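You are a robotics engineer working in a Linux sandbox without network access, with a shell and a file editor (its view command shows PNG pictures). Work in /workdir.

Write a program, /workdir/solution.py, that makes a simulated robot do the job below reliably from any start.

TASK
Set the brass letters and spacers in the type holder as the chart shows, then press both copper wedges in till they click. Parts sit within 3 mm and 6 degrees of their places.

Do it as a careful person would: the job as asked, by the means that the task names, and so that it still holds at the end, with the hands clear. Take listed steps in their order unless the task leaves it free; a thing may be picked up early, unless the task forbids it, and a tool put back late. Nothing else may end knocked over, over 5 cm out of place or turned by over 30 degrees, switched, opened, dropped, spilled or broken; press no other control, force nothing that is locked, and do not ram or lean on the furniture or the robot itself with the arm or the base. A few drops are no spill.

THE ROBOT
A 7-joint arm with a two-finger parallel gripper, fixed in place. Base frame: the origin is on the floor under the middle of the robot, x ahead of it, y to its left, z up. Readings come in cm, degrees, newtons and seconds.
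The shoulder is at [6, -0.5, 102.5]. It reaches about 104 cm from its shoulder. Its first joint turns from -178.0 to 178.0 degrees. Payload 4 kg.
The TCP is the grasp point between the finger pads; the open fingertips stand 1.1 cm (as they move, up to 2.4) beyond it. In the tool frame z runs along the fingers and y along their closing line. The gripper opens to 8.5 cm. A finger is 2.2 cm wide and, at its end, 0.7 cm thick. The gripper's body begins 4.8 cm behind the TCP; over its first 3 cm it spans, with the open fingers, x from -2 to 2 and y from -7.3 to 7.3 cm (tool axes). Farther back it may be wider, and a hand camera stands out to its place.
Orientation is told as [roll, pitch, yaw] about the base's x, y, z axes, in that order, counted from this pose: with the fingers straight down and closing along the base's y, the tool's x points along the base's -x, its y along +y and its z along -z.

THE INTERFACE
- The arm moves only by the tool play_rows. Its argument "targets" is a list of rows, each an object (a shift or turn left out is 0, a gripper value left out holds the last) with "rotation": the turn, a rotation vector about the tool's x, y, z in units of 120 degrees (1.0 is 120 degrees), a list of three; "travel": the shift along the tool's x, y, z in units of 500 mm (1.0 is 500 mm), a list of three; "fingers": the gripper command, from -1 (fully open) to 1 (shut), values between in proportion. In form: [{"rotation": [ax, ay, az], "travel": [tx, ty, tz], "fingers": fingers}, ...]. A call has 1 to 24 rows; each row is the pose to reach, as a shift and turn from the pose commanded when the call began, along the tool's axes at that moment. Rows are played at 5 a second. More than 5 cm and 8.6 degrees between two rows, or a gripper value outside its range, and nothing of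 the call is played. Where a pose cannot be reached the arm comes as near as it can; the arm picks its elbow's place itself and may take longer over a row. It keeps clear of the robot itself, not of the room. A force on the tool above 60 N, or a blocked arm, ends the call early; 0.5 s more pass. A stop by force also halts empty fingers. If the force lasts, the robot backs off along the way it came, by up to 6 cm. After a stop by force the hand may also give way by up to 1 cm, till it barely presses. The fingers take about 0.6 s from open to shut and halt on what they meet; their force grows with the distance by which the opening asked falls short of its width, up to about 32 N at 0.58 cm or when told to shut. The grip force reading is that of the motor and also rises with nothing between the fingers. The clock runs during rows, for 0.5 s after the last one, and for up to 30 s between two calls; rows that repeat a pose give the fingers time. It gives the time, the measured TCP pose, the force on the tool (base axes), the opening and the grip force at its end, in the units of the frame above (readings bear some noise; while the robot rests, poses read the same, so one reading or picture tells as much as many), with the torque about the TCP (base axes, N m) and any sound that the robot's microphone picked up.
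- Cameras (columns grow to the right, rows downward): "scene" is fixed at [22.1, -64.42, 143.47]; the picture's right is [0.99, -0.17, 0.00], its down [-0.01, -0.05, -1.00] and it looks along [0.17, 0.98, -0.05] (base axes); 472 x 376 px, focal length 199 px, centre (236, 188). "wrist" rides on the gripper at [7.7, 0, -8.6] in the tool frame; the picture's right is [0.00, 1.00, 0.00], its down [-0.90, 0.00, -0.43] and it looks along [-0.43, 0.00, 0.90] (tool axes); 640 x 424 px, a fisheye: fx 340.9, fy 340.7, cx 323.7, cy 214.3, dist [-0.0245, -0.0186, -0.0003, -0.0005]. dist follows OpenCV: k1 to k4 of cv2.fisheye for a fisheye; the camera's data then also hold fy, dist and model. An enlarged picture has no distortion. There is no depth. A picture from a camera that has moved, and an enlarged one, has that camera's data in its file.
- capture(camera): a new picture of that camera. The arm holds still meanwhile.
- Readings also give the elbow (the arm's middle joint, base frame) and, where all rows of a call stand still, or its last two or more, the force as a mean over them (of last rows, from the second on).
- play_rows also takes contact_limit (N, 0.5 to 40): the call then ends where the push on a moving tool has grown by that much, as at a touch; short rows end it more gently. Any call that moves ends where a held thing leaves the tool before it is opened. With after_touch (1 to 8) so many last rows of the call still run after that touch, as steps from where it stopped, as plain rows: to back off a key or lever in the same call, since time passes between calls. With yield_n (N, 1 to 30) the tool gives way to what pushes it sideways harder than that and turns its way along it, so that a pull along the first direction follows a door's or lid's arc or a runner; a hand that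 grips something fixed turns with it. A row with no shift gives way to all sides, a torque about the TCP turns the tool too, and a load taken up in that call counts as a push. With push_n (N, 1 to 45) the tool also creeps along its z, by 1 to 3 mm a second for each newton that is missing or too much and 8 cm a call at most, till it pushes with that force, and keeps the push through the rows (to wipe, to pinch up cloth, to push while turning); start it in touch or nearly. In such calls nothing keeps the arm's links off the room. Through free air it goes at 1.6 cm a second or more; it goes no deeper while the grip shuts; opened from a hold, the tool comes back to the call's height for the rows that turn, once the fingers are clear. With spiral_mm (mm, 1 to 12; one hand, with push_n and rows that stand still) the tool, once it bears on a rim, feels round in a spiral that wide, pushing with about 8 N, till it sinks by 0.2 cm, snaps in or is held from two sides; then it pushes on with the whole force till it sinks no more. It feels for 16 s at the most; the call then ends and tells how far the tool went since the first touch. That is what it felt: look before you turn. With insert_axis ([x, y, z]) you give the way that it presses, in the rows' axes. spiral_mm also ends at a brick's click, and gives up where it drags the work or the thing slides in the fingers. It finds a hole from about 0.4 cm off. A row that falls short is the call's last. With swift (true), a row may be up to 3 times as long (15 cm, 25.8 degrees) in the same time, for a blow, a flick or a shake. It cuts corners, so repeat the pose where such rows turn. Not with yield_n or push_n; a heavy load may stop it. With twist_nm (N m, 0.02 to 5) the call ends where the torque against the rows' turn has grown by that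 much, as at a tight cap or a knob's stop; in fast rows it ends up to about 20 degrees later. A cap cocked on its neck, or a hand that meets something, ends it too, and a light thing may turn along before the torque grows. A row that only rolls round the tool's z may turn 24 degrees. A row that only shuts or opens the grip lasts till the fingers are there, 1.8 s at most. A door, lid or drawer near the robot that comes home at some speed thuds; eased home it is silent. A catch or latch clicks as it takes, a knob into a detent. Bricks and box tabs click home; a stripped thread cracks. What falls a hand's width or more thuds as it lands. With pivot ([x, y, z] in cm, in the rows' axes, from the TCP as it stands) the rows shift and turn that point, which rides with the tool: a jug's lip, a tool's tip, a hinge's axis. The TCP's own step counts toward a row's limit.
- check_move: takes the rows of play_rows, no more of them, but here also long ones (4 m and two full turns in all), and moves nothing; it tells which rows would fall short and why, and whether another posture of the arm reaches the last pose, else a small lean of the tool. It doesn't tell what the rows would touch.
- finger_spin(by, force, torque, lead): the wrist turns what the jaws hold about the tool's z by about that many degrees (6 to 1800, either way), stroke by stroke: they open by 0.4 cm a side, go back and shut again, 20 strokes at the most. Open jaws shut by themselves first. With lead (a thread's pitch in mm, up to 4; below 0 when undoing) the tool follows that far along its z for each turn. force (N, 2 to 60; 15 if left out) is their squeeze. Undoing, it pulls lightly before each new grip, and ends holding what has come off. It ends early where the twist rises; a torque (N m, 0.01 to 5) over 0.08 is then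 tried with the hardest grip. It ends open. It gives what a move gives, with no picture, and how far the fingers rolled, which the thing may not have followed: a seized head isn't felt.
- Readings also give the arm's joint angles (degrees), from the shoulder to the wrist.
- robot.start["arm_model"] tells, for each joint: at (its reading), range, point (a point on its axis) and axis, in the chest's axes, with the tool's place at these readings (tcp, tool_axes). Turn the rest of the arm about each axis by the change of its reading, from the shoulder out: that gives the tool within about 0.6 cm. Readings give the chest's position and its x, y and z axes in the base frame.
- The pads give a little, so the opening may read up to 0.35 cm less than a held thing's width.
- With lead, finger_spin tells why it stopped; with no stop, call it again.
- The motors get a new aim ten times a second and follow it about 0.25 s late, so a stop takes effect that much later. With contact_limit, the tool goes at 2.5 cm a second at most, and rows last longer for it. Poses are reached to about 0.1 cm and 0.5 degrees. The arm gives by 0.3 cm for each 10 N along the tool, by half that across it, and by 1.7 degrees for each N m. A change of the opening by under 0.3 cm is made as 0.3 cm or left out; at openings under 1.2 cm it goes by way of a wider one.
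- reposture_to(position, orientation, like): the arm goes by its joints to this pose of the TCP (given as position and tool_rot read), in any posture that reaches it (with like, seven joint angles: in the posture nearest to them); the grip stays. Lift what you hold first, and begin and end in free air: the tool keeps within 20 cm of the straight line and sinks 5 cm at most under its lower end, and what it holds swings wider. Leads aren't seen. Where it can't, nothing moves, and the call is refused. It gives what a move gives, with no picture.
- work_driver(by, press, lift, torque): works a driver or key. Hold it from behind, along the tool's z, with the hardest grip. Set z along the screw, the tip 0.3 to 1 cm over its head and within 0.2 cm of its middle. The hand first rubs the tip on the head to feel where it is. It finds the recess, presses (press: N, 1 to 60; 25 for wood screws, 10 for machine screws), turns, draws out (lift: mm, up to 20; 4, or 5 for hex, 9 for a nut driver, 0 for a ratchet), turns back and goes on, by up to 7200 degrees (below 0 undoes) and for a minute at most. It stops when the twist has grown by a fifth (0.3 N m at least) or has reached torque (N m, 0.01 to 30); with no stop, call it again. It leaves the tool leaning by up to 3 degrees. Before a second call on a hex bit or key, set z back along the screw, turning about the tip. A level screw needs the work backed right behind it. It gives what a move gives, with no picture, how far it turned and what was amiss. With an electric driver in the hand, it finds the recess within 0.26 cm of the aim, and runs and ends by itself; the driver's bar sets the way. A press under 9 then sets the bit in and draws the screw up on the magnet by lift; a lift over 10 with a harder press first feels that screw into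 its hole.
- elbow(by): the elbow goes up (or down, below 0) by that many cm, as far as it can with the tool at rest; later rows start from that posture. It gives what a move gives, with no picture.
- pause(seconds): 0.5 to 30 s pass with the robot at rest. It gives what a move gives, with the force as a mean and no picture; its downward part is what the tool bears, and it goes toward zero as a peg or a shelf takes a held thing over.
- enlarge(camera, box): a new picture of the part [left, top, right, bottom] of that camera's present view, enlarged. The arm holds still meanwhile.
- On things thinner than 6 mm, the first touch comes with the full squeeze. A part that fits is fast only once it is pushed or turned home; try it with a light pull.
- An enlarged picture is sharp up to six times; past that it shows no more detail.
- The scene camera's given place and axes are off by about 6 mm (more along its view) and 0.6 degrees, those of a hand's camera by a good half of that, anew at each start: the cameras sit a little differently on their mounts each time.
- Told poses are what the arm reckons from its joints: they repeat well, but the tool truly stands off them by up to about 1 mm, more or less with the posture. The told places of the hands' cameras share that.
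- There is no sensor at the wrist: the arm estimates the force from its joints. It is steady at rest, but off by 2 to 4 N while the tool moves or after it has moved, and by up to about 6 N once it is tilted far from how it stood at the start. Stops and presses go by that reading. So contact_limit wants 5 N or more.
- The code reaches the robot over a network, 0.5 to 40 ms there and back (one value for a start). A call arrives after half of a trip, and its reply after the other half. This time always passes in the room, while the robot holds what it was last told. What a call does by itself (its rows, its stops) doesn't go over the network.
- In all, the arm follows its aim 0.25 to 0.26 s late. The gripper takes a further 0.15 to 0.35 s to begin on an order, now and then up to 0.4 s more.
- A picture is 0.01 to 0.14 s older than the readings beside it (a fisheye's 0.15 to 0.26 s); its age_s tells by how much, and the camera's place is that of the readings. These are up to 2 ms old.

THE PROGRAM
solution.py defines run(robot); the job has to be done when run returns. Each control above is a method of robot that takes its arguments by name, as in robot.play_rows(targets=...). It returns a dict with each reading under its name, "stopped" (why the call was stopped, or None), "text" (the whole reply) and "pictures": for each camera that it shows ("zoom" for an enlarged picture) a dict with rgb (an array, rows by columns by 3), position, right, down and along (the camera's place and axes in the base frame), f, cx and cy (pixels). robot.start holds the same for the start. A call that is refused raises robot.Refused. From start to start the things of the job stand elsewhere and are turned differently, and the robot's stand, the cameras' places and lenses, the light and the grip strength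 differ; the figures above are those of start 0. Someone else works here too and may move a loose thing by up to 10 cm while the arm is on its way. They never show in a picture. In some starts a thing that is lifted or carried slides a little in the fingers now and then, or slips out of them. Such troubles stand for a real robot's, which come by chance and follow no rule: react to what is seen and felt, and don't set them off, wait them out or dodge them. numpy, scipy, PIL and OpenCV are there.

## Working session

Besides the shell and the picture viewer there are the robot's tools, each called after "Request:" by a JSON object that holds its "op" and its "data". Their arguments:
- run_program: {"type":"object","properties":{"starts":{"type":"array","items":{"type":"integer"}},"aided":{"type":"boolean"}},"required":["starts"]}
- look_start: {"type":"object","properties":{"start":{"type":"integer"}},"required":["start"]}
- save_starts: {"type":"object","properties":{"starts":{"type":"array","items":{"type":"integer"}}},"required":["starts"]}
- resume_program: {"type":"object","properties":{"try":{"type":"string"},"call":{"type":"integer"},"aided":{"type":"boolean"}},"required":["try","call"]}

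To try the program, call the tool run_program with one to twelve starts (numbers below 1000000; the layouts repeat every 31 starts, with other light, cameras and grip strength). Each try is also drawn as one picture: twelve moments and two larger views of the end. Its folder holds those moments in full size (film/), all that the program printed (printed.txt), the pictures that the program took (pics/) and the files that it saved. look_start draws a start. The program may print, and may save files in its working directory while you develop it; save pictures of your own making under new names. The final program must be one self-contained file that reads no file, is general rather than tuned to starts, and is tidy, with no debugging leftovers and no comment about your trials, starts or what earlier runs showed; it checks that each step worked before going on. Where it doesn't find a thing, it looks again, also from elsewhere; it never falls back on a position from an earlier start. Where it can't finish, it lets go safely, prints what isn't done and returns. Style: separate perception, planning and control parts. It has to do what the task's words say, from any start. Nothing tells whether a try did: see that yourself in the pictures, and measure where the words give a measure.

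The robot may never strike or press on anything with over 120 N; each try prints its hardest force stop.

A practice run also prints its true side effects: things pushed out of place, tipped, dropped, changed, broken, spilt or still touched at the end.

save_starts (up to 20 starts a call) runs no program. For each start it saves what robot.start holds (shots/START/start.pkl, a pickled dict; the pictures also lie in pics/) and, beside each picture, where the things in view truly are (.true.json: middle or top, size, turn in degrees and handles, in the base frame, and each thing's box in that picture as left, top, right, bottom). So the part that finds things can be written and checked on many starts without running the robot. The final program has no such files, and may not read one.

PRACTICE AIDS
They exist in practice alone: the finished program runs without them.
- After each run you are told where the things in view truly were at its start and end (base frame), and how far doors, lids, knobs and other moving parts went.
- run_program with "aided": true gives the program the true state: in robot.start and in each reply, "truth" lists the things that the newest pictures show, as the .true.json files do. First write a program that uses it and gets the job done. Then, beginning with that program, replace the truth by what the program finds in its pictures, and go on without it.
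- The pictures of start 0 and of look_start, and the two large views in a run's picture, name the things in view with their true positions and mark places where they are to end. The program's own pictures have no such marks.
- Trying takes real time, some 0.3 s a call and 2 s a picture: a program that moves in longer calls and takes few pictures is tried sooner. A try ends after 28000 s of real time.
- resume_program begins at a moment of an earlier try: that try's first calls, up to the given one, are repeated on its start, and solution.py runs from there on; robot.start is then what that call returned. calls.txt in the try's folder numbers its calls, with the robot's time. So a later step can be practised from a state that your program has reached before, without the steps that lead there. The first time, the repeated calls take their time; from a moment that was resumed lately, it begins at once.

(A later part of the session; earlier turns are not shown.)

```bash
cd /workdir && cat src/e_job.py
```

```text
# ======================================================================================
# The job
# ======================================================================================


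def lookout(reach, azimuth, tilt=45):
    """A high pose near the robot from which the wrist camera looks out in one direction."""
    return tool_pose(reach.shoulder + turn(UP, azimuth) @ (42, 0, 13.5), azimuth - 180, tilt)


def find_workplace(robot, arm, camera, reach):
    """Looks round for the chart and the holder. Gives the bench as known so far and its colours."""
    for azimuth in (50, 35, 65, 10, 90, -20, 120, -50, -80):
        tool = lookout(reach, azimuth)
        try:
            arm.reposture(tool, reach.joints(tool)[0])
        except robot.Refused:
            continue
        view = camera.wide()
        palette = Palette(view)
        chart = find_chart(view, palette)
        holder = chart and find_holder(view, palette, chart(EY * CHART_SHEET[1])[2] + HOLDER_HEIGHT, 2.0)
        if holder:
            return Bench(holder, chart), palette
    raise Setback("the holder and its chart were not found")


class Scout:
    """Moves the camera about and keeps the knowledge of the bench up to date."""
    NEAR, FAR = 20.0, 38.0
    CALIBRATION_VIEWS = ((0, 0, (40, 28)), (130, 0, (0,)), (65, 0, (0,)), (0, 12, (0, 14, 28)), (0, -12, (0, 14, 28)),
                         (-65, 0, (0,)), (-130, 0, (0,)))

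    def __init__(self, pilot, camera, palette):
        self.pilot, self.camera, self.palette = pilot, camera, palette
        self.arm, self.bench, self.reach = pilot.arm, pilot.planner.bench, pilot.planner.reach

    def yaws(self, place, first=0):
        """Yaws for looking at a place, beginning so far from the arm's easiest one."""
        return [self.reach.facing(place) + first + offset for offset in (0, 25, -25, 50, -50, 80, -80)]

    def free_view(self):
        if not self.arm.load:
            self.pilot.clear()
            self.arm.opening = FULL_OPENING

    def calibrate(self):
        """Finds the camera's mount error from views all round the holder. Gives those views, as the camera tells them."""
        bench, shots = self.bench, []
        self.camera.error = np.zeros(6)
        facing = self.reach.facing(bench.holder.p)
        for offset, aside, tilts in self.CALIBRATION_VIEWS:
            target = bench.holder.p + turn(UP, facing) @ (-0.4 * abs(aside), aside, 0)
            yaws = [facing + offset + extra for extra in (0, 15, -15)]
            if any(self.pilot.look_at(target, distance, yaws, tilts) for distance in (23, 27, 32)):
                shots.append((self.camera.close_up(bench.holder.p, 11), self.arm.tool))
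        self.adopt_calibration(shots, False)
        return shots

    def adopt_calibration(self, shots, height_known):
        result = calibrate_mount(shots, self.bench.holder, height_known)
        if result is None:
            raise Setback("the camera could not be calibrated on the holder")
        self.camera.error, self.bench.holder = result
        TRACE("cal", self.camera.error[:3], np.degrees(self.camera.error[3:]), self.bench.holder.p, round(self.bench.holder.yaw, 1))

    def locate_holder(self):
        """Looks for the holder afresh."""
        self.free_view()
        for first in (0, 40, -40):
            last = self.bench.holder.p
            if self.pilot.look_at(last, self.FAR, self.yaws(last, first), (30, 38, 20)):
                if holder := find_holder(self.camera.wide(), self.palette, last[2], 0.01):
                    self.bench.holder = Pose.level((*holder.p[:2], last[2]), holder.yaw)
                    return
        raise Setback("the holder was not found")

    def refit_holder(self, view, hidden_by):
        """Corrects the holder's pose from a close view. Tells whether it is still about where it was."""
        holder, quality = fit_holder(view, self.bench.holder, 0.6, 3, hidden_by, rise=0.0)
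        TRACE("holder", round(quality, 2), self.bench.holder.local(holder.p), round(holder.yaw - self.bench.holder.yaw, 1))
        if quality > 0.6:
            self.bench.holder = holder
        return quality > 0.6

    def read_chart(self):
        """The rows that the chart asks for."""
        bench = self.bench
        self.free_view()
        for distance, first in ((36, 0), (31, 20), (31, -20), (42, 0), (27, 0)):
            yaws = [bench.chart.yaw - 90 + first + offset for offset in (0, 12, -12)]
            if not self.pilot.look_at(bench.chart.p, distance, yaws, (50, 44, 38, 30)):
                continue
            chart = find_chart(self.camera.wide(), self.palette) or bench.chart
            view = self.camera.close_up(chart.p, 15)
            chart, quality = fit_chart(view, fit_chart(view, chart)[0])
            if quality > 0.5 and (rows := read_chart(view, chart, self.palette)):
                bench.chart = chart
                return rows
        raise Setback("the chart could not be read")

    def spots_in(self, view, place, half):
        bench = self.bench
        hidden_by = [bench.chart_box(), holder_boxes(bench.holder)[1].grown(0.4), *(box.grown(0.5) for box in bench.known_boxes())]
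        frame = Pose.level((*place[:2], bench.floor), bench.chart.yaw)
        return find_spots(view, self.palette, frame, half, hidden_by, bench.holder)

    def survey(self, shift=(0, 0)):
        """Looks over the whole work area for trays and parts."""
        bench, views = self.bench, []
        self.free_view()
        for across in (30, 15, 0, -15, -30, -45):
            target = bench.frame((across + shift[0], shift[1] - 14, 0))
            if self.pilot.look_at(target, self.FAR, self.yaws(target)[:3], (38, 30, 45, 22)):
                views.append(self.camera.wide())
                bench.add_spots(self.spots_in(views[-1], target, (24, 22)))
        if views:
            middle = Pose.level(bench.frame((*WORK_AREA.mean(axis=0), 0)), bench.chart.yaw)
            bench.trays = find_trays(views, self.palette, middle, np.ptp(WORK_AREA, axis=0) / 2, bench.floor) or bench.trays

    def look_around(self, place, first=0):
        """Looks for parts that have come to lie near a place."""
        self.free_view()
        target = np.array([*place[:2], self.bench.floor])
        if self.pilot.look_at(target, 30, self.yaws(target, first), (30, 38, 15, 45)):
            self.bench.add_spots(self.spots_in(self.camera.wide(), target, (17, 17)))

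    def sight(self, spot):
        """Tells whether a spot shows from here, and notes its place and what else is near."""
        seen = self.spots_in(self.camera.wide(), spot.place, (10, 10))
        same = min(seen, key=lambda other: level_distance(other.place, spot.place), default=None)
        there = same is not None and level_distance(same.place, spot.place) < 2.4
        if there:
            spot.place, spot.metal = same.place, same.metal
        self.bench.add_spots([other for other in seen if other.strength > 0.35])
        return there

    def examine(self, spot):
        """Finds out from near by what a spot is and how it rests. A spot that is gone is forgotten."""
        spot.part, spot.looks = None, spot.looks + 1
        crowded = any(box.distance(spot.place) < 2.5 for box in self.bench.fixtures() + self.bench.known_boxes(spot))
        sightings, misses = [], 0
        self.free_view()
        for first in (0, 75, -75, 140)[:4 if crowded else 2]:
            if not self.pilot.look_at(spot.place, self.NEAR, self.yaws(spot.place, first), (0, 48, 12, 38)):
                continue
            if self.sight(spot):
                sightings.append((self.camera.close_up(spot.place, 3.3), spot.place))
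                if self.identify(spot, sightings, crowded):
                    return
            elif (misses := misses + 1) > crowded:
                TRACE("gone", spot.metal, self.bench.frame.local(spot.place), round(spot.strength, 2))
                self.bench.spots.remove(spot)
                return

    def fit_flat(self, view, spot, places):
        """(part, quality) for a spot's part resting flat at each of some (place, floor), the best first."""
        fits = [(*identify_part(view, self.palette, place, spot.metal, floor, self.bench.screens(spot)), floor)
                for place, floor in places]
        return sorted(((part, quality) for part, quality, floor in fits if part and floor in self.bench.floors(part.pose.p, 0.4)),
                      key=lambda entry: -entry[1])

    def fit_tumbled(self, sightings, spot, guesses):
        """(part, quality, leaning) for a spot's part from several sides, however it rests."""
        views, places = zip(*sightings)
        kinds = sorted(KINDS_OF[spot.metal], key=lambda kind: kind.width)
        part, quality = find_tumbled_block(views, self.palette, meeting_point(views, places), kinds[1::3] or kinds,
                                           guesses, self.bench.screens(spot))
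        if part is None or part.pose.p[2] - part.half_height < self.bench.floor - 0.3:
            return None, 0.0, False
        TRACE("  tumbled", part.kind.name, part.pose.p, part.pose.R[2], round(quality, 2))
        floors = [floor for floor in self.bench.floors(part.pose.p, 0.4) if abs(part.pose.p[2] - part.half_height - floor) < 0.25]
        if np.abs(part.pose.R[2]).max() > np.cos(np.radians(5)):
            for flat, _ in self.fit_flat(views[-1], spot, [(part.pose.p, floor) for floor in floors]):
                if level_distance(flat.pose.p, part.pose.p) < 0.3:
                    return flat, quality, False
        return part, quality, True

    def identify(self, spot, sightings, crowded):
        """Fits a part to a spot. Where it may lean or lie on something else, that takes two sightings."""
        bench, view = self.bench, sightings[-1][0]
        sight = (view.camera.p - spot.place) / (view.camera.p[2] - spot.place[2])
        fits = self.fit_flat(view, spot, [(spot.place + sight * (floor - bench.floor), floor) for floor in bench.floors(spot.place, 1.2)])
        (part, quality), leaning = fits[0] if fits else (None, 0.0), False
        least = 0.72 if len(sightings) < 2 else 0.62
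        if crowded and (quality < 0.72 or bench.beside_holder(spot.place) < 1.2):
            if len(sightings) < 2:
                TRACE("exam1", spot.metal, round(spot.strength, 2), bench.frame.local(spot.place), round(quality, 2))
                return False
            part, quality, leaning = self.fit_tumbled(sightings[-3:], spot, [part for part, _ in fits])
            least = 0.68 - 0.05 * (len(sightings) - 1)
        TRACE("exam", spot.metal, round(spot.strength, 2), bench.frame.local(spot.place), part and (part.kind.name, part.pose.p, round(part.pose.R[2, 2], 1), round(level_heading(part.pose))), round(quality, 2), leaning)
        if quality < least or any(box.distance(part.pose.p) < 0.3 for box in bench.known_boxes(spot)):
            return False
        spot.part, spot.leaning, spot.doubtful = part, leaning, quality < 0.7
        spot.place = np.array([*part.pose.p[:2], spot.place[2]])
        if not leaning and not (part.upright and part.kind.strokes and glyph_score(view, part) > 0.6):
            self.tell_head_from_foot(spot, view)
        return True

    def tell_head_from_foot(self, spot, view):
        part, hidden_by = spot.part, self.bench.screens(spot)
        evidence = head_evidence(view, self.palette, part, hidden_by)
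        along = heading(part.pose.R[:, 2 if part.lying else 0])
        facing = self.reach.facing(part.pose.p)
        TRACE("  head", round(evidence, 2))
        for yaw in sorted(along + np.array([0, 90, 180, 270]), key=lambda yaw: abs(wrap(yaw - facing)) + 90 * ((yaw - along) % 180 > 1))[:3]:
            if abs(evidence) > (0.2 if part.lying else 0.1):
                break
            if self.pilot.look_at(part.pose.p, self.NEAR - 2, [yaw], (-12, 0, 60, 50)):
                evidence += head_evidence(self.camera.close_up(part.pose.p, 2.5), self.palette, part, hidden_by)
                TRACE("  head", round(evidence, 2))
        spot.part = part if evidence > 0 else part.reversed()

    def examine_new(self, least, near=None, within=np.inf):
        """Examines all spots of some promise that have not been looked at, the nearest first."""
        for _ in range(40):
            waiting = [spot for spot in self.bench.spots if not spot.looks and spot.promise > least
                       and (near is None or level_distance(spot.place, near) < within)]
            if not waiting:
                return
            self.examine(min(waiting, key=lambda spot: level_distance(spot.place, self.arm.tool.p)))

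    def look_across_holder(self, attempt):
        """A close view across the channels, with the holder's pose corrected; None if there is none."""
        bench = self.bench
        facing = self.reach.facing(bench.holder.p)
        across = min((bench.holder.yaw + 90, bench.holder.yaw - 90), key=lambda yaw: abs(wrap(yaw - facing)))
        lean, tilts = ((0, (0, 50)), (12, (0, 50)), (-12, (50, -8, 0)), (0, (-8, 50)))[attempt]
        if not self.pilot.look_at(bench.holder.p, self.NEAR, [across + lean], tilts):
            return None
        view = self.camera.close_up(bench.holder.p, 8.2)
        if self.refit_holder(view, bench.known_boxes()):
            return view
        self.locate_holder()
        return None

    def read_row(self, view, row, found):
        """Adds to found where the parts of a row sit: those that were set, and the next ones if they are there."""
        bench, end = self.bench, -CHANNEL_HALF[0]
        for slot in row:
            near = found.get(slot, bench.seated.get(slot, end + slot.kind.width / 2 + 0.3))
            if slot not in found:
                hidden_by = [box.grown(-0.1) for box in bench.seated_boxes(slot)]
                if (x := find_seated(view, self.palette, bench.holder, slot, near, 0.65, hidden_by)) is not None:
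                    found[slot] = near = x
                elif slot not in bench.seated:
                    return
            end = near + slot.kind.width / 2

    def check_holder(self):
        """Looks which parts sit in their channels. All else on the holder counts as loose."""
        bench, found, views = self.bench, {}, []
        self.free_view()
        for attempt in range(4):
            if view := self.look_across_holder(attempt):
                views.append(view)
                for row in bench.rows:
                    self.read_row(view, row, found)
                TRACE("seat", " | ".join(SEAT)); SEAT.clear()
                if all(slot in found for slot in bench.seated):
                    break
        if not views:
            raise Setback("the holder could not be looked at")
        lost = bench.reseat(found)
        bench.add_spots([spot for spot in self.spots_in(views[-1], bench.holder.p, (9, 7)) if bench.beside_holder(spot.place) < 1.5])
        if lost:
            raise Setback("a part doesn't sit in its channel")

    def find_dropped(self, place):
< truncated lines 273-330 >
...4

    def pick(self, spot, move, trusting):
        """Takes a part up after a last look at it. When trusting, it doesn't matter if that look is unclear."""
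        arm = self.arm
        self.pilot.clear()
        arm.opening = move.opening
        self.pilot.go(self.planner.hover(move.tool, move.opening))
        view = self.camera.close_up(spot.part.pose.p, 2.8)
        part = track_part(view, self.scout.palette, spot.part, self.bench.screens(spot)) or (spot.part if trusting else None)
        if part is None or level_distance(part.pose.p, spot.part.pose.p) > 0.5:
            spot.part, spot.looks = None, 0
            raise Setback("a part is no longer where it was")
        tool = part.pose @ spot.part.pose.inverse() @ move.tool
        arm.settle(self.planner.hover(tool, move.opening), 0.12)
        if arm.feel(tool, 0.4) > 0.35:
            spot.part, spot.looks = None, 0
            raise Setback("the fingers met something on the way down to a part")
        arm.settle(tool, 0.06)
        if not arm.grip(move.load, 0.7 if spot.leaning else 0.3):
            TRACE("width", arm.width)
            arm.open_to(move.opening)
            spot.part, spot.looks = None, 0
            raise Setback("the fingers didn't close on the part")
        self.bench.spots.remove(spot)
        self.pilot.clear()

    def look_at_load(self):
        """Corrects how the part sits in the fingers. Tells whether it was made out."""
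        arm = self.arm
        expected = Part(arm.load.kind, arm.tool @ arm.load.pose)
        view = self.camera.close_up(expected.pose.p, 2.8)
        view.screens = view.screens[:2]
        part = fit_held(view, arm.tool, expected)
        if part:
            arm.load = Part(part.kind, arm.tool.inverse() @ part.pose)
        return part is not None

    def put_down(self, goal):
        """Leaves the held part at a goal on the bench. Gives its new spot."""
        arm = self.arm
        tool = goal.pose @ arm.load.pose.inverse()
        self.pilot.go(self.planner.hover(tool, arm.gap, arm.load))
        if arm.feel(tool.shifted(UP * 0.9), 0.35) > 0.5:
            raise Setback("something is in the way where a part was to be put down")
        left = arm.feel(tool.shifted(UP * -0.8), 0.08, 6)
        TRACE("down", round(left, 2))
        return self.let_go()

    def let_go(self):
        arm = self.arm
        spot = Spot.over(Part(arm.load.kind, arm.tool @ arm.load.pose), self.bench.floor)
        arm.open_to(round(arm.gap + 1.1, 1))
        self.pilot.clear()
        self.bench.spots.append(spot)
        return spot

    def put_aside(self):
        """Gets rid of the held part at a free place, as upright as it can be put."""
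        arm, planner = self.arm, self.planner
        self.pilot.clear()
        self.look_at_load()
        for place in planner.free_places(arm.tool.p):
            if goal := planner.disposal(arm.load, tool_angles(arm.tool)[1], [place], self.bench.obstacles()):
                try:
                    return self.put_down(goal)
                except Dropped:
                    raise
                except Setback:
                    self.pilot.clear()
                    self.pilot.restore_posture()
        arm.feel(Pose(np.array([*arm.tool.p[:2], self.bench.floor]), arm.tool.R), 0.2)
        return self.let_go()

    def over_slot(self, slot, x, lift, aside=0.0, twist=0.0):
        """The tool's pose that holds the load so far over its seat."""
        pose = slot.part_at(self.bench.holder, x, lift).pose @ Pose.level((0, aside, 0), twist)
        return pose @ self.arm.load.pose.inverse()

    def line_up(self, slot, x):
        """Brings the held part over its channel, and measures the holder and the grip from there."""
        arm, planned = self.arm, self.arm.load
        self.come_over_holder(lambda: self.over_slot(slot, x, self.planner.ENTRY_LIFT), (x, slot.y))
        self.look_at_load()
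        slid = planned.pose.local(arm.load.pose.p)
        if angle_between(planned.pose.R[:, 2], arm.load.pose.R[:, 2]) > 10 or not (-0.55 < slid[2] < 0.45 and abs(slid[0]) < 0.5):
            raise Setback("a part has slid too far in the fingers")

    def set_in(self, slot):
        """Lets the held part down into its channel and slides it against the row."""
        arm, x = self.arm, self.planner.entry(slot)
        self.line_up(slot, x)
        arm.settle(self.over_slot(slot, x, self.planner.ENTRY_LIFT), 0.06)
        tries = [(0, 0, 0), (0, 0.1, 0), (0, -0.1, 0), (0, 0, 1.5), (0, 0, -1.5), (0, 0.2, 0), (0, -0.2, 0)]
        if slot.kind is WEDGE:
            tries[1:1] = [(0.15, 0, 0), (-0.15, 0, 0)]
        for ahead, aside, twist in tries:
            ready = self.over_slot(slot, x + ahead, CHANNEL_DEPTH + 0.35, aside, twist)
            if arm.feel(ready, 0.25) > 0.4:
                raise Setback("something is in the way over the channel")
            arm.settle(ready)
            left = arm.feel(self.over_slot(slot, x + ahead, 0.06, aside, twist), 0.1)
            TRACE("in", slot.kind.name, ahead, aside, twist, "left", round(left, 2))
            if left < 0.55:
                break
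            arm.rise(0.4)
        else:
            raise Setback("a part doesn't go into its channel")
        if slot.kind is not WEDGE:
            if left > 0.15:
                arm.rise(0.15)
            along = self.bench.holder.R[:, 0]
            left = arm.feel(arm.tool.shifted(along * (slot.x - 0.15 - x)), 0.1)
            TRACE("slide", round(left, 2))
        self.bench.seated[slot] = float(self.bench.holder.local(arm.tool(arm.load.pose.p))[0])
        arm.open_to(self.RELEASE)
        self.pilot.clear()

    def close_up_row(self, slot):
        """Pushes a row together with the shut fingertips, by the slot's part, which is its last one."""
        face = slot.kind.width / 2 + PAD_HALF_WIDTH
        start = self.bench.seated[slot] + face + 0.35
        tool = self.fingertips_at((start, slot.y, 0.25))
        along = self.bench.holder.R[:, 0]
        if self.arm.feel(tool, 0.3) < 0.35:
            self.arm.feel(tool.shifted(along * (slot.x + face - 0.15 - start)), 0.1)
            self.arm.follow([self.arm.tool.shifted(along * 0.4)])
            self.bench.seated[slot] = slot.x
        self.pilot.clear()

    def press(self, slot):
        """Presses a wedge down with the shut fingertips, harder and harder till it clicks. Tells whether it did."""
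        arm, clicks = self.arm, self.arm.clicks
        tool = self.fingertips_at((self.bench.seated[slot] + 0.4, slot.y, WEDGE.height - CHANNEL_DEPTH))
        if arm.feel(tool.shifted(UP * -0.6), 0.1, 6) < 0.15:
            raise Setback("the fingertips didn't meet the wedge")
        for force in (14, 22, 30, 38, 45):
            if arm.clicks > clicks:
                break
            arm.push(force)
            TRACE("press", force, arm.clicks, round(arm.tool.p[2] - tool.p[2], 2))
        self.pilot.clear()
        return arm.clicks > clicks


class Job:
    ROUNDS, SETBACKS = 16, 9
    GAP_ALLOWED = 0.18

    def __init__(self, robot):
        self.robot, self.arm, self.reach = robot, Arm(robot), Reach(robot.start)
        self.camera = WristCamera(robot, self.arm)
        self.rows, self.clicked, self.scout = [], set(), None

    def prepare(self):
        """Finds the workplace, calibrates the camera there, reads the chart and takes stock of the parts."""
        self.bench, palette = find_workplace(self.robot, self.arm, self.camera, self.reach)
        self.planner = Planner(self.reach, self.bench)
        self.pilot = Pilot(self.arm, self.planner)
        self.scout = Scout(self.pilot, self.camera, palette)
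        self.handler = Handler(self.scout)
        shots = self.scout.calibrate()
        if self.handler.feel_holder_height():
            self.scout.adopt_calibration(shots, True)
        rows = self.scout.read_chart()
        TRACE("chart", [[slot.kind.name[0] for slot in row] for row in rows])
        self.scout.survey()
        TRACE("trays", [(self.bench.frame.local(tray.p), round(tray.yaw)) for tray in self.bench.trays])
        TRACE("spots", " ".join("%s%.2f(%.0f,%.0f)" % (s.metal[0], s.strength, *self.bench.frame.local(s.place)[:2]) for s in self.bench.spots))
        self.scout.examine_new(0.35)
        self.rows = self.bench.rows = rows

    def candidates(self, kind, guessing):
        """Spots that hold a part of this kind, the handiest first. A letter that doesn't stand can only be guessed."""
        def fits(spot):
            if spot.part.kind.metal != kind.metal:
                return False
            return guessing if kind.strokes and (spot.leaning or not spot.part.upright) else spot.part.kind is kind

        return sorted((spot for spot in self.bench.spots if spot.part and fits(spot)),
                      key=lambda spot: (round(abs(spot.part.kind.width - kind.width), 1), spot.doubtful,
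                                        not spot.part.upright, level_distance(spot.place, self.last_place)))

    def search(self, stage, near):
        """Looks for lost parts, farther afield with each stage."""
        if stage < 2:
            self.scout.look_around(near, 60 * stage)
        else:
            self.bench.spots[:] = [spot for spot in self.bench.spots if spot.part]
            self.scout.survey(((0, 0), (7, -7), (-7, 7))[(stage - 2) % 3])
        self.scout.examine_new(0.35)

    def choose(self, slot):
        """A part for a slot and the next move with it. What lies loose on the holder goes first."""
        for stage in range(5):
            for least in (0.35, 0.1, -1):
                self.scout.examine_new(least)
                wanted = self.candidates(slot.kind, guessing=False) or self.candidates(slot.kind, guessing=True)
                for spot in self.bench.astray() + wanted:
                    self.scout.examine_new(-1, spot.place, 5)
                    if move := self.planner.next_move(spot, slot if spot in wanted else None):
                        return spot, move
                    TRACE("no move", spot.part.kind.name, spot.part.pose.p)
            self.search(stage, self.last_place)
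        return None, None

    def recover(self, setback):
        """After a setback: raises the hand, gets rid of what it holds, and notes where a part may have got to."""
        TRACE("SETBACK", setback)
        self.last_place = self.arm.tool.p
        try:
            self.pilot.clear()
            self.pilot.restore_posture()
            if isinstance(setback, Dropped):
                self.scout.find_dropped(self.last_place)
            elif self.arm.load:
                self.handler.put_aside()
                self.scout.check_holder()
        except (Setback, self.robot.Refused) as again:
            TRACE("SETBACK again", again)
            if isinstance(again, Dropped):
                self.recover(again)

    def advance(self, slot, setbacks):
        """Makes one move toward filling a slot. Tells whether there was one to make."""
        if self.arm.load:
            self.handler.put_aside()
        self.pilot.restore_posture()
        before = [other for other in self.bench.seated if other.y == slot.y]
        if slot.kind is WEDGE and self.bench.seated[before[-1]] > before[-1].x + self.GAP_ALLOWED:
            self.handler.close_up_row(before[-1])
            self.scout.check_holder()
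        spot, move = self.choose(slot)
        if move is None:
            return False
        TRACE("move", slot.kind.name, spot.part.pose.p, "open", move.opening, np.round(tool_angles(move.tool)),
              move.goal and (move.goal.pose.p, np.round(tool_angles(move.tool_for(move.goal)))))
        self.last_place = spot.place
        self.handler.pick(spot, move, trusting=setbacks >= 2 and setbacks % 2 == 0)
        if move.goal:
            self.last_place = self.handler.put_down(move.goal).place
            if self.bench.beside_holder(spot.place) < 1:
                self.scout.check_holder()
        else:
            self.last_place = self.bench.holder.p
            self.handler.set_in(slot)
            self.scout.check_holder()
        return True

    def fill(self, slots):
        """Fills some slots in their order. Tells whether all of them are filled."""
        rounds, setbacks, self.last_place = {}, {}, self.bench.holder.p
        while slot := next((slot for slot in slots if slot not in self.bench.seated), None):
            rounds[slot] = rounds.get(slot, 0) + 1
            if rounds[slot] > self.ROUNDS or setbacks.get(slot, 0) >= self.SETBACKS:
                return False
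            try:
                if not self.advance(slot, setbacks.get(slot, 0)):
                    return False
            except (Setback, self.robot.Refused) as setback:
                setbacks[slot] = setbacks.get(slot, 0) + 1
                self.recover(setback)
        return True

    def lock(self, row):
        """Sets a row's wedge and presses it till it clicks."""
        for _ in range(3):
            clicks = self.arm.clicks
            if row[-1] in self.clicked or not self.fill(row):
                return
            try:
                if self.arm.clicks > clicks or self.handler.press(row[-1]):
                    self.clicked.add(row[-1])
                self.scout.check_holder()
            except (Setback, self.robot.Refused) as setback:
                self.recover(setback)

    def do(self):
        for attempt in range(3):
            try:
                self.prepare()
                break
            except (Setback, self.robot.Refused) as setback:
                print("Preparation failed:", setback)
                self.arm.rise(8)
        if self.rows and all([self.fill(row[:-1]) for row in self.rows]):
            for row in self.rows:
                self.lock(row)

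    def finish(self):
        """Lets go of anything held, clears the hand away and tells what is done."""
        try:
            if self.arm.load:
                self.handler.put_aside()
            if self.scout:
                self.scout.free_view()
                self.arm.rise(max(0.0, self.bench.floor + 14 - self.arm.tool.p[2]))
        except (Setback, self.robot.Refused) as setback:
            print("While clearing the hand away:", setback)
        undone = [] if self.rows else ["nothing is set"]
        for number, row in enumerate(self.rows, 1):
            for slot in row:
                if slot not in self.bench.seated:
                    undone.append(f"{slot.kind.name} of row {number} is not set")
                elif abs(self.bench.seated[slot] - slot.x) > 0.3:
                    undone.append(f"{slot.kind.name} of row {number} is off its place")
            if row[-1] not in self.clicked:
                undone.append(f"the wedge of row {number} has not clicked")
        print("Not done: " + "; ".join(undone) if undone else "Both rows are set and both wedges have clicked.")


def run(robot):
    job = Job(robot)
    try:
        job.do()
    finally:
        job.finish()
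```

```bash
cd /workdir && sed -n 270,335p src/e_job.py; cat src/c_plan.py
```

```text
            raise Setback("a part doesn't sit in its channel")

    def find_dropped(self, place):
        """Looks for a part that fell near a place, from more sides until one more is known."""
        def count():
            return len(self.bench.known_boxes())

        before = count()
        for first in (0, 60, -60):
            self.look_around(place, first)
            if first == 0 and self.bench.beside_holder(place) < 8:
                self.check_holder()
            self.examine_new(0.1, place, 14)
            if count() > before:
                return


class Handler:
    """What the hand does with the parts. Each step checks its outcome and raises a Setback if that is amiss."""
    RELEASE = 3.0

    def __init__(self, scout):
        self.scout, self.pilot, self.arm, self.camera = scout, scout.pilot, scout.arm, scout.camera
        self.planner, self.bench = scout.pilot.planner, scout.bench

    def fingertips_at(self, point):
        """Brings the shut fingers over a point given in the holder's frame. Gives the tool's pose with their tips there."""
        def pose(yaw):
            return tool_pose(self.bench.holder(point) + UP * tip_length(0), self.bench.holder.yaw + yaw)

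        yaw = min((0, 180), key=lambda yaw: abs(self.planner.reach.joints(pose(yaw))[0][6]))
        self.pilot.clear()
        self.arm.opening = 0.0
        self.come_over_holder(lambda: self.planner.hover(pose(yaw), 0.0), point)
        self.arm.settle(self.planner.hover(pose(yaw), 0.0), 0.08)
        return pose(yaw)

    def come_over_holder(self, goal, point):
        """Goes to a pose over the holder and measures the holder from there. goal gives that pose for the holder as known."""
        arm = self.arm
        for _ in range(2):
            self.pilot.go(goal())
            held = [Part(arm.load.kind, arm.tool @ arm.load.pose).box.grown(0.2)] if arm.load else []
            view = self.camera.close_up(self.bench.holder((point[0], point[1] / 2, 0)), 7.5)
            if self.scout.refit_holder(view, held + self.bench.known_boxes()):
                return
            self.scout.locate_holder()
        raise Setback("the holder was not made out from above")

    def feel_holder_height(self):
        """Corrects the holder's height by a light touch between its channels. Tells whether it was felt."""
        tool = self.fingertips_at((0, 0, 0))
        self.arm.feel(tool.shifted(UP * 0.6), 0.4)
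        self.arm.feel(tool.shifted(UP * -0.6), 0.1, 6)
        self.arm.push(8)
        offset = self.arm.tool.p[2] - tool.p[2]
        TRACE("touch", round(offset, 2))
        self.pilot.clear()
        if abs(offset) < 0.4:
            self.bench.holder = self.bench.holder.shifted(UP * offset)
        return abs(offset) < 0.4

    def pick(self, spot, move, trusting):
        """Takes a part up after a last look at it. When trusting, it doesn't matter if that look is unclear."""
        arm = self.arm
        self.pilot.clear()


# ======================================================================================
# Planning
# ======================================================================================

CRUISE = 4.5
WORK_AREA = np.array([(-62.0, -32.0), (44.0, 4.0)])
CLUTTER_LINE, CLUTTER_HEIGHT = 7.0, 20.0


@dataclass
class Bench:
    """What is known of the workplace. seated maps each filled slot to where its part sits along the channel."""
    holder: Pose
    chart: Pose
    rows: list = field(default_factory=list)
    trays: list = field(default_factory=list)
    spots: list = field(default_factory=list)
    seated: dict = field(default_factory=dict)

    @property
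    def floor(self):
        return self.holder.p[2] - HOLDER_HEIGHT

    @property
    def frame(self):
        """On the bench under the chart, with x along the chart and y toward the clutter behind it."""
        return Pose.level((*self.chart.p[:2], self.floor), self.chart.yaw)

    @property
    def cruise(self):
        """The height over the bench at which the hand passes over all parts."""
        return max([CRUISE, *(box.corners()[:, 2].max() + 1 - self.floor for box in self.loose_boxes())])

    def beside_holder(self, place):
        """How far a place lies outside the holder's outline."""
        return float((np.abs(self.holder.local(place)[:2]) - HOLDER_HALF).max())

    def covers(self, place):
        at = self.frame.local(place)[:2]
        return bool(np.all((at > WORK_AREA[0]) & (at < WORK_AREA[1])))

    def floors(self, place, doubt):
        """The heights on which a part may rest if its middle lies within some doubt of a place."""
        at, beside_holder = np.abs(self.holder.local(place)[:2]), self.beside_holder(place)
        beside_channel = (np.abs(at - (0, CHANNEL_LINES[0])) - CHANNEL_HALF + 0.6).max()
        beside_felt = min([(np.abs(tray.local(place)[:2]) - TRAY_HALF + TRAY_RIM_WIDTH / 2).max() for tray in self.trays],
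                          default=np.inf)
        levels = ((0.0, min(beside_holder, beside_felt) > -doubt), (TRAY_FLOOR, beside_felt < doubt),
                  (HOLDER_HEIGHT, beside_holder < doubt), (HOLDER_HEIGHT - CHANNEL_DEPTH, beside_channel < doubt))
        return [self.floor + height for height, possible in levels if possible]

    def chart_box(self):
        left, bottom, right, top = CHART_SHEET
        return Box.between((left - 0.3, bottom, -8), (right + 0.3, top + 0.3, 0.3), self.chart)

    def fixtures(self):
        rims = []
        for tray, side in itertools.product(self.trays, (-1, 1)):
            x, y = TRAY_HALF * side
            rims += [Box.between((x, y, 0), (-x, y - side * TRAY_RIM_WIDTH, TRAY_RIM_HEIGHT), tray),
                     Box.between((x, y, 0), (x - side * TRAY_RIM_WIDTH, -y, TRAY_RIM_HEIGHT), tray)]
        clutter = Box.between((-90, CLUTTER_LINE, 0), (60, 60, CLUTTER_HEIGHT), self.frame)
        return [*holder_boxes(self.holder), self.chart_box(), clutter, *rims]

    def seated_boxes(self, but=None):
        return [slot.part_at(self.holder, x).box for slot, x in self.seated.items() if slot is not but]

    def known_boxes(self, but=None):
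        return self.seated_boxes() + [spot.part.box for spot in self.spots if spot.part and spot is not but]

    def screens(self, but=None):
        """What can hide a part's edges."""
        return self.known_boxes(but) + [box.grown(-0.1) for box in holder_boxes(self.holder)]

    def loose_boxes(self, but=None):
        """All that stands about: the known parts, and a guess for each spot that is likely to be one."""
        boxes = self.known_boxes(but)
        for spot in self.spots:
            if spot is not but and not spot.part and (spot.metal != "steel" or not spot.looks):
                top = max(self.floors(spot.place, 1.2)) + 2.8
                boxes.append(Box.between((-1.3, -1.3, self.floor), (1.3, 1.3, top), Pose.level((*spot.place[:2], 0), 0)))
        return boxes

    def obstacles(self, but=None):
        felts = [Box.between((*-TRAY_HALF, -1), (*TRAY_HALF, TRAY_FLOOR), tray) for tray in self.trays]
        return Obstacles(self.fixtures() + felts + self.loose_boxes(but), self.floor)

    def room(self, places, but=None):
        """For places on the bench: how far each lies within the outermost things, and how far from the nearest part."""
        ring = grid((-1, 1), (-1, 1))
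        things = [box.corners() for box in holder_boxes(self.holder)] + [tray(ring * (*TRAY_HALF, 0)) for tray in self.trays]
        things += [self.chart(grid(CHART_SHEET[::2], CHART_SHEET[1:2]))] + [[spot.place] for spot in self.spots if spot.part]
        sides = ConvexHull(np.vstack(things)[:, :2]).equations
        inside = -(places[..., :2] @ sides[:, :2].T + sides[:, 2]).max(axis=-1)
        parts = np.array([box.pose.p[:2] for box in self.loose_boxes(but)] + [(np.inf, np.inf)])
        return inside, np.linalg.norm(places[..., None, :2] - parts, axis=-1).min(axis=-1)

    def astray(self):
        """The known parts that lie loose on the holder: those on top first, then from the handle's end."""
        spots = [spot for spot in self.spots if spot.part and self.beside_holder(spot.part.pose.p) < 0.5]
        return sorted(spots, key=lambda spot: (-round(spot.part.pose.p[2] - self.holder.p[2]), -self.holder.local(spot.place)[0]))

    def row_end(self, y):
        return max([x + slot.kind.width / 2 for slot, x in self.seated.items() if slot.y == y], default=-CHANNEL_HALF[0])

    def add_spots(self, found):
        """Takes in the spots that are new, and sharper sightings of those that are not examined yet."""
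        for spot in found:
            if not self.covers(spot.place) or (self.beside_holder(spot.place) < 1 and spot.strength < 0.35):
                continue
            same = min(self.spots, key=lambda other: level_distance(other.place, spot.place), default=None)
            if same is None or level_distance(same.place, spot.place) > (1.6 if same.part else 2.6):
                self.spots.append(spot)
            elif not same.part and not same.looks and spot.strength > same.strength:
                same.place, same.metal, same.strength = spot.place, spot.metal, spot.strength

    def reseat(self, found):
        """Keeps the slots that were found filled, up to each row's first gap. Gives those that no longer count."""
        before, self.seated = self.seated, {}
        for row in self.rows:
            self.seated.update((slot, found[slot]) for slot in itertools.takewhile(found.__contains__, row))
        gained = [slot.part_at(self.holder, x).box for slot, x in self.seated.items() if slot not in before]
        self.spots[:] = [spot for spot in self.spots if all(box.distance(spot.place) > 0.2 for box in gained)]
        lost = [slot for slot in before if slot not in self.seated]
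        self.spots += [Spot.over(slot.part_at(self.holder, before[slot]), self.floor) for slot in lost]
        return lost


class Obstacles:
    def __init__(self, boxes, floor):
        self.boxes, self.floor = boxes, floor
        self.corners = np.array([box.corners() for box in boxes])
        self.low, self.high = self.corners.min(axis=1), self.corners.max(axis=1)

    def clearance(self, tool, opening, load=None, enough=1.5):
        """The least distance of the hand and its load from anything, but no more than what is enough."""
        points = tool(hand_points(opening, load))
        least = min(enough, points[:, 2].min() - self.floor)
        points = points[points[:, 2] < self.high[:, 2].max() + enough]
        near = np.all((points > self.low[:, None] - enough) & (points < self.high[:, None] + enough), axis=-1)
        for index in np.flatnonzero(near.any(axis=1)):
            least = min(least, self.boxes[index].distance(points[near[index]]).min())
        corners = tool.local(self.corners.reshape(-1, 3))
        return min(least, *(block.distance(corners).min() for block in hand_blocks(opening)))


class Reach:
    """Which tool poses the arm takes with its elbow up and its wrist bent down, away from limits and singular postures."""
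    UPPER_ARM, FOREARM, HAND = 42.07, 31.43, 30.95

    def __init__(self, start):
        base, shoulder = start["arm_model"]["point"][:2]
        self.shoulder = Pose(np.array(start["chest position"]), np.array(start["chest axes"]).T)((*base[:2], shoulder[2]))

    def facing(self, place):
        """The tool's yaw at which the camera points away from the robot and the last joint is in its middle."""
        return heading(place - self.shoulder) - 180

    def distance(self, place):
        return level_distance(place, self.shoulder)

    def joints(self, tool):
        """The seven joint angles of such a posture, and the wrist's place from the shoulder."""
        wrist = tool.p - self.HAND * tool.R[:, 2] - self.shoulder
        length = min(np.linalg.norm(wrist), self.UPPER_ARM + self.FOREARM - 0.01)
        outward = wrist / np.linalg.norm(wrist)
        side = np.cross(UP, outward) / np.hypot(*outward[:2])
        along = (self.UPPER_ARM ** 2 - self.FOREARM ** 2 + length ** 2) / (2 * length)
        elbow = outward * along + np.cross(outward, side) * np.sqrt(max(self.UPPER_ARM ** 2 - along ** 2, 0))
        forearm = (outward * length - elbow) / self.FOREARM
        swing = heading((tool.R[:, 2] @ np.cross(side, forearm), -tool.R[:, 2] @ side))
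        angles = (heading(wrist), heading((elbow[2], elbow @ np.cross(side, UP))), 0.0, angle_between(elbow, forearm),
                  swing, angle_between(forearm, tool.R[:, 2]), heading(forearm @ tool.R))
        return np.array(angles), wrist

    def allows(self, tool, slack=0.0):
        angles, wrist = self.joints(tool)
        swing, bend, roll = np.abs(angles[4:])
        return bool(np.linalg.norm(wrist) < 71.5 + slack and np.hypot(*wrist[:2]) > 22 - 3 * slack and angles[3] < 135 + 5 * slack
                    and swing < 115 + 15 * slack and 24 - 8 * slack < bend < 110 + 4 * slack and roll < 150 + 12 * slack)


@dataclass(frozen=True, eq=False)
class Move:
    """A way to take a part: load is the part in the tool's frame, goal where to put it unless it goes into the holder."""
    load: Part
    opening: float
    tool: Pose
    goal: Part = None

    def tool_for(self, part):
        return part.pose @ self.load.pose.inverse()


def pad_cover(load, opening):
    """The area in which a pad bears on the held part."""
    across = int(np.argmax(np.abs(load.pose.R[1])))
    half = load.kind.half * (np.arange(3) != across)
    face = load.pose(grid(*[np.linspace(-0.9, 0.9, 9) if size else (0.0,) for size in half]) * half)
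    covered = (np.abs(face[:, 0]) < PAD_HALF_WIDTH) & (face[:, 2] < tip_length(opening))
    return covered.mean() * 4 * np.prod(half[half > 0])


def grip_width(load):
    return float(2 * np.abs(load.pose.R[1]) @ load.kind.half)


class Planner:
    SHIFTING_TILTS = (0, 15, 25, 33, 41, 49, 57, -15, -27)
    TURNING_TILTS = (57, -33, 52, -38, 62, -28)
    TIP_OVER_FOOT = CHANNEL_DEPTH + 0.2
    ENTRY_GAP = 0.6
    ENTRY_LIFT = CRUISE - HOLDER_HEIGHT + CHANNEL_DEPTH

    def __init__(self, reach, bench):
        self.reach, self.bench = reach, bench

    def hover(self, tool, opening, load=None, level=None):
        """The tool, raised till it passes over all that stands on the bench."""
        lowest = (hand_points(opening, load) @ tool.R[2]).min() + tool.p[2]
        return tool.shifted(UP * max(0.0, self.bench.floor + (level or self.bench.cruise) - lowest))

    def viewpoints(self, target, distance, yaws, tilts, opening=FULL_OPENING, load=None):
        """Tool poses from which the camera has a point in the middle of its picture."""
        obstacles = self.bench.obstacles()
        for tilt, yaw in itertools.product(tilts, yaws):
            R = tool_pose(target, yaw, tilt).R
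            tool = Pose(target - R @ (CAMERA_PLACE + CAMERA_AXIS * distance), R)
            if self.reach.allows(tool) and obstacles.clearance(tool, opening, load) > 1.2:
                yield tool

    def path(self, start, roll, goal, opening, load):
        """Poses that lead from start to goal over everything, or None. roll is the last joint's angle at the start."""
        obstacles = self.bench.obstacles()
        first, last = (np.array([*tool.p, *tool_angles(tool)]) for tool in (start, goal))
        turned = self.reach.joints(goal)[0][6] - roll + wrap(self.reach.facing(goal.p) - self.reach.facing(start.p))
        last[3] = first[3] + turned + wrap(last[3] - first[3] - turned)
        steps = (2.5, 6.0) if load else (3.8, 7.0)
        needed = min(1.0, *(obstacles.clearance(self.hover(tool, opening, load), opening, load) - 0.1 for tool in (start, goal)))
        for level, via in self.detours(start.p, goal.p, bool(load)):
            for keys in self.key_poses(first, via, last):
                sweep = [tool_pose(key[:3], *key[3:]) for key in interpolate(keys, *steps)]
                sweep = [self.hover(tool, opening, load, level) for tool in sweep]
                if (all(self.reach.allows(tool, 1.0) for tool in sweep[1:])
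                        and np.all(np.abs(np.diff([self.reach.joints(tool)[0][4:] for tool in sweep], axis=0)) < 45)
                        and all(obstacles.clearance(tool, opening, load) >= needed for tool in sweep)):
                    return [*[sweep[0]] * 2 * bool(sweep[0].p[2] > start.p[2] + 0.3), *sweep[1:], goal]
        return None

    def detours(self, start, goal, loaded):
        """Heights and points to pass, the best first. A load is kept away from the bench's edges and from other parts."""
        frame = self.bench.frame
        ends = frame.local([start, goal])[:, 0]
        vias = np.vstack([(start + goal) / 2, frame(grid(np.arange(ends.min() - 6, ends.max() + 9, 6), (-7, -12, -17, -22, -27)))])
        shares = np.linspace(0, 1, 12)[:, None, None]
        costs = 0.0
        for end in (start, goal):
            inside, free = self.bench.room(end + (vias - end) * shares)
            risk = loaded * (2 * ramp(inside, 4, 0) + 3 * ramp(free, 3.5, 1.5))
            costs = costs + np.linalg.norm((vias - end)[:, :2], axis=1) * (1 + risk.mean(axis=0))
        costs[0] -= 2
        cruise = self.bench.cruise
        choices = [(cost + 4 * extra, cruise + extra, via) for cost, via in zip(costs, vias) for extra in (0, 4, 9)]
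        return [choice[1:] for choice in sorted(choices, key=lambda choice: choice[0])]

    def key_poses(self, first, via, last):
        """Two ways through a point: turning all along, or turning there with the fingers straight down."""
        before, after = level_distance(first, via), level_distance(via, last)
        middle = first + (last - first) * (before + 1) / (before + after + 2)
        middle[:2] = via[:2]
        yield [first, middle, last]
        yaws = [end[3] + wrap(self.reach.facing(via) - self.reach.facing(end[:3])) for end in (first, last)]
        yield [first, *(np.array([*middle[:3], yaw, 0.0]) for yaw in yaws), last]

    def workable(self, tool, width, obstacles, load=None, margin=0.2):
        """The widest of some openings with which the hand can come down to a pose, or None."""
        if self.reach.allows(tool) and self.reach.allows(self.hover(tool, round(width, 1), load, CRUISE)):
            for extra in (1.6, 1.1, 0.7):
                if obstacles.clearance(tool, round(width + extra, 1)) > margin:
                    return round(width + extra, 1)
        return None

    def entry(self, slot):
        """Where along its channel a part is let down: a little clear of the row, or in the middle of the last gap."""
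        end = self.bench.row_end(slot.y)
        return end + slot.kind.width / 2 + min(self.ENTRY_GAP, (CHANNEL_HALF[0] - end - slot.kind.width) / 2)

    def insertion(self, part, slot, obstacles):
        """A grasp from above that can set an upright part in its slot. The pads keep clear of the part before it."""
        if not part.upright or part.kind is not slot.kind:
            return None
        moves = []
        grip = np.array([PAD_HALF_WIDTH + 0.1 - part.kind.width / 2, 0,
                         self.TIP_OVER_FOOT + tip_length(PART_DEPTH) - part.kind.height / 2])
        for spin, side in itertools.product((0, 180) if part.kind.reversible else (0,), (0, 180)):
            pose = Pose.level(part.pose.p, part.pose.yaw + spin)
            tool = tool_pose(pose(grip), pose.yaw + side)
            move = Move(Part(part.kind, tool.inverse() @ pose), self.workable(tool, PART_DEPTH, obstacles), tool)
            over_slot = move.tool_for(slot.part_at(self.bench.holder, self.entry(slot), self.ENTRY_LIFT))
            if move.opening and self.reach.allows(over_slot) and obstacles.clearance(over_slot, 3.0) > 1:
                rolls = [self.reach.joints(pose)[0][6] for pose in (tool, over_slot)]
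                moves.append((abs(rolls[0] - rolls[1]) + abs(rolls[0]) - 200 * move.opening - 100 * (side == 180), move))
        return min(moves, key=lambda entry: entry[0])[1] if moves else None

    def grasps(self, part, obstacles, tilts, daring=False):
        """Grasps on two opposite faces of a part: those with much pad on it and with the earlier of the tilts first.

        Daring grasps may be askew, shallow and close to other things.
        """
        floor, options = part.pose.p[2] - part.half_height, []
        heights = np.arange(2 * part.half_height - 0.28, 0.3, -0.14) if daring else (0.35, 0.75, 1.25)
        skews, steepest, least = ((0, 12, -12, 24, -24), 0.6, 0.25) if daring else ((0,), 0.3, 0.7)
        for axis, side, skew in itertools.product(np.flatnonzero(np.abs(part.pose.R[2]) < steepest), (-90, 90), skews):
            normal = part.pose.R[:, axis]
            closing = turn(UP, heading(normal) + skew)[:, 0]
            pose = Pose(part.pose.p, Rotation.align_vectors([closing], [normal])[0].as_matrix() @ part.pose.R)
            yaw, width = heading(closing) + side, 2 * part.kind.half[axis]
            extent = 2 * np.abs(closing @ part.pose.R) @ part.kind.half
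            for tilt, ahead, height in itertools.product(tilts, (0, -0.3, 0.3, -0.8, 0.8), heights):
                tip = part.pose.p + turn(UP, yaw)[:, 0] * ahead
                tip[2] = floor + height + PAD_HALF_WIDTH * abs(np.sin(np.radians(tilt)))
                R = tool_pose(tip, yaw, tilt).R
                tool = Pose(tip - R[:, 2] * tip_length(width), R)
                load = Part(part.kind, tool.inverse() @ pose)
                cover = pad_cover(load, width)
                if cover > least:
                    flaws = 0.15 * tilts.index(tilt) + abs(ahead) / 5 + angle_between(closing, normal) / 30
                    options.append((min(cover, 1.8) - flaws, tool, load, extent))
        for _, tool, load, extent in sorted(options, key=lambda entry: -entry[0]):
            if opening := self.workable(tool, extent, obstacles, load, 0.05 if daring else 0.2):
                yield Move(load, opening, tool)

    @staticmethod
    def resting_tilts(load):
        """The tool's tilts at which its load can rest flat on a floor, each with how upright it then is, from -1 to 1."""
        axis, found = load.pose.R[:, int(np.argmin(np.abs(load.pose.R[1])))], []
        for tilt in wrap(-heading((axis[2], axis[0])), 90) + np.array([-90, 0, 90]):
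            up = tool_pose(UP, 0, tilt).R[2]
            clearance = (hand_points(round(grip_width(load), 1)) @ up).min() - (load.box.corners() @ up).min()
            if -42 < tilt < 66 and clearance > 0.28:
                found.append((tilt, round(up @ load.pose.R[:, 2])))
        return found

    def free_places(self, near, but=None):
        """Places to put a part down, with their floors' heights: roomy, well on the bench and in easy reach."""
        places = self.bench.frame(grid(*(np.arange(low, high, 1.5) for low, high in WORK_AREA.T)))
        inside, free = self.bench.room(places, but)
        free = np.min([free - 1, *(box.distance(places + UP * 0.7) for box in self.bench.fixtures())], axis=0)
        radius = np.linalg.norm((places - self.reach.shoulder)[:, :2], axis=1)
        costs = (0.15 * np.linalg.norm((places - near)[:, :2], axis=1) + 0.05 * np.linalg.norm(places - self.bench.holder.p, axis=1)
                 - np.minimum(free, 5) - np.minimum(inside, 5) + 0.5 * np.maximum(np.abs(radius - 52) - 7, 0))
        chosen = []
        for index in np.argsort(costs):
            place = places[index]
            if free[index] > 2.2 and inside[index] > 2 and all(level_distance(place, other) > 4 for other, _ in chosen):
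                chosen.append((place, self.bench.floors(place, 1e-6)[0]))
                if len(chosen) == 8:
                    break
        return chosen

    def placements(self, load, tilt, places, obstacles):
        """Ways to leave the load at one of some places."""
        for (place, floor), angle in itertools.product(places, (90, -90, 60, -60, 120, -120, 30, -30, 0)):
            R = tool_pose(place, self.reach.facing(place) + angle, tilt).R
            goal = Part.resting(load.kind, R @ load.pose.R, place, floor)
            if (self.workable(goal.pose @ load.pose.inverse(), grip_width(load), obstacles, load) or 0) > grip_width(load) + 1:
                yield goal

    def disposal(self, load, tilt, places, obstacles):
        """Any way to leave the load: as upright as it can be put, or else as the tool holds it at this tilt."""
        flat = [tilt for tilt, _ in sorted(self.resting_tilts(load), key=lambda entry: -entry[1])]
        return next((goal for tilt in [*flat, tilt] for goal in self.placements(load, tilt, places, obstacles)), None)

    def turnings(self, part, obstacles):
        """Grasps with which a part can be put down more upright than it is, each with the tool's tilt for that."""
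        before = round(part.pose.R[2, 2])
        for move in self.grasps(part, obstacles, self.TURNING_TILTS):
            yield from ((move, tilt) for tilt, upright in self.resting_tilts(move.load) if upright > before)

    def shifts(self, part, obstacles):
        """Grasps with which a part can be put down elsewhere, no less upright than it is."""
        before = round(part.pose.R[2, 2])
        for move in self.grasps(part, obstacles, self.SHIFTING_TILTS):
            yield from ((move, tilt) for tilt, upright in self.resting_tilts(move.load) if upright >= before)

    def next_move(self, spot, slot):
        """What brings a part nearer to its slot: setting it, else turning it up, else putting it where that can be done.

        With no slot, the part is only put out of the way.
        """
        part, obstacles = spot.part, self.bench.obstacles(spot)
        if slot and not spot.leaning and (move := self.insertion(part, slot, obstacles)):
            return move

        def leads_on(goal):
            if not slot:
                return True
            if goal.upright:
                return self.insertion(Part(slot.kind, goal.pose), slot, obstacles)
            return next(self.turnings(goal, obstacles), None)

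        places = self.free_places(part.pose.p, spot)
        ways = [self.shifts(part, obstacles)]
        if slot and not part.upright:
            ways.insert(0, self.turnings(part, obstacles))
        for options in ways:
            for move, tilt in itertools.islice(options, 24):
                goals = itertools.islice(self.placements(move.load, tilt, places, obstacles), 18)
                if goal := next(filter(leads_on, goals), None):
                    return Move(move.load, move.opening, move.tool, goal)
        for move in itertools.islice(self.grasps(part, obstacles, (0, 25, -20), daring=True), 6):
            if goal := self.disposal(move.load, tool_angles(move.tool)[1], places, obstacles):
                return Move(move.load, move.opening, move.tool, goal)
        return None


def interpolate(keys, step, angle_step):
    """Rows of x, y, z, yaw and tilt that lead through some such keys in steps no longer than those given."""
    rows = [keys[0]]
    for start, end in zip(keys, keys[1:]):
        count = np.ceil(max(np.linalg.norm((end - start)[:3]) / step, np.linalg.norm((end - start)[3:]) / angle_step, 1))
        rows += list(np.linspace(start, end, int(count) + 1)[1:])
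    return rows
```

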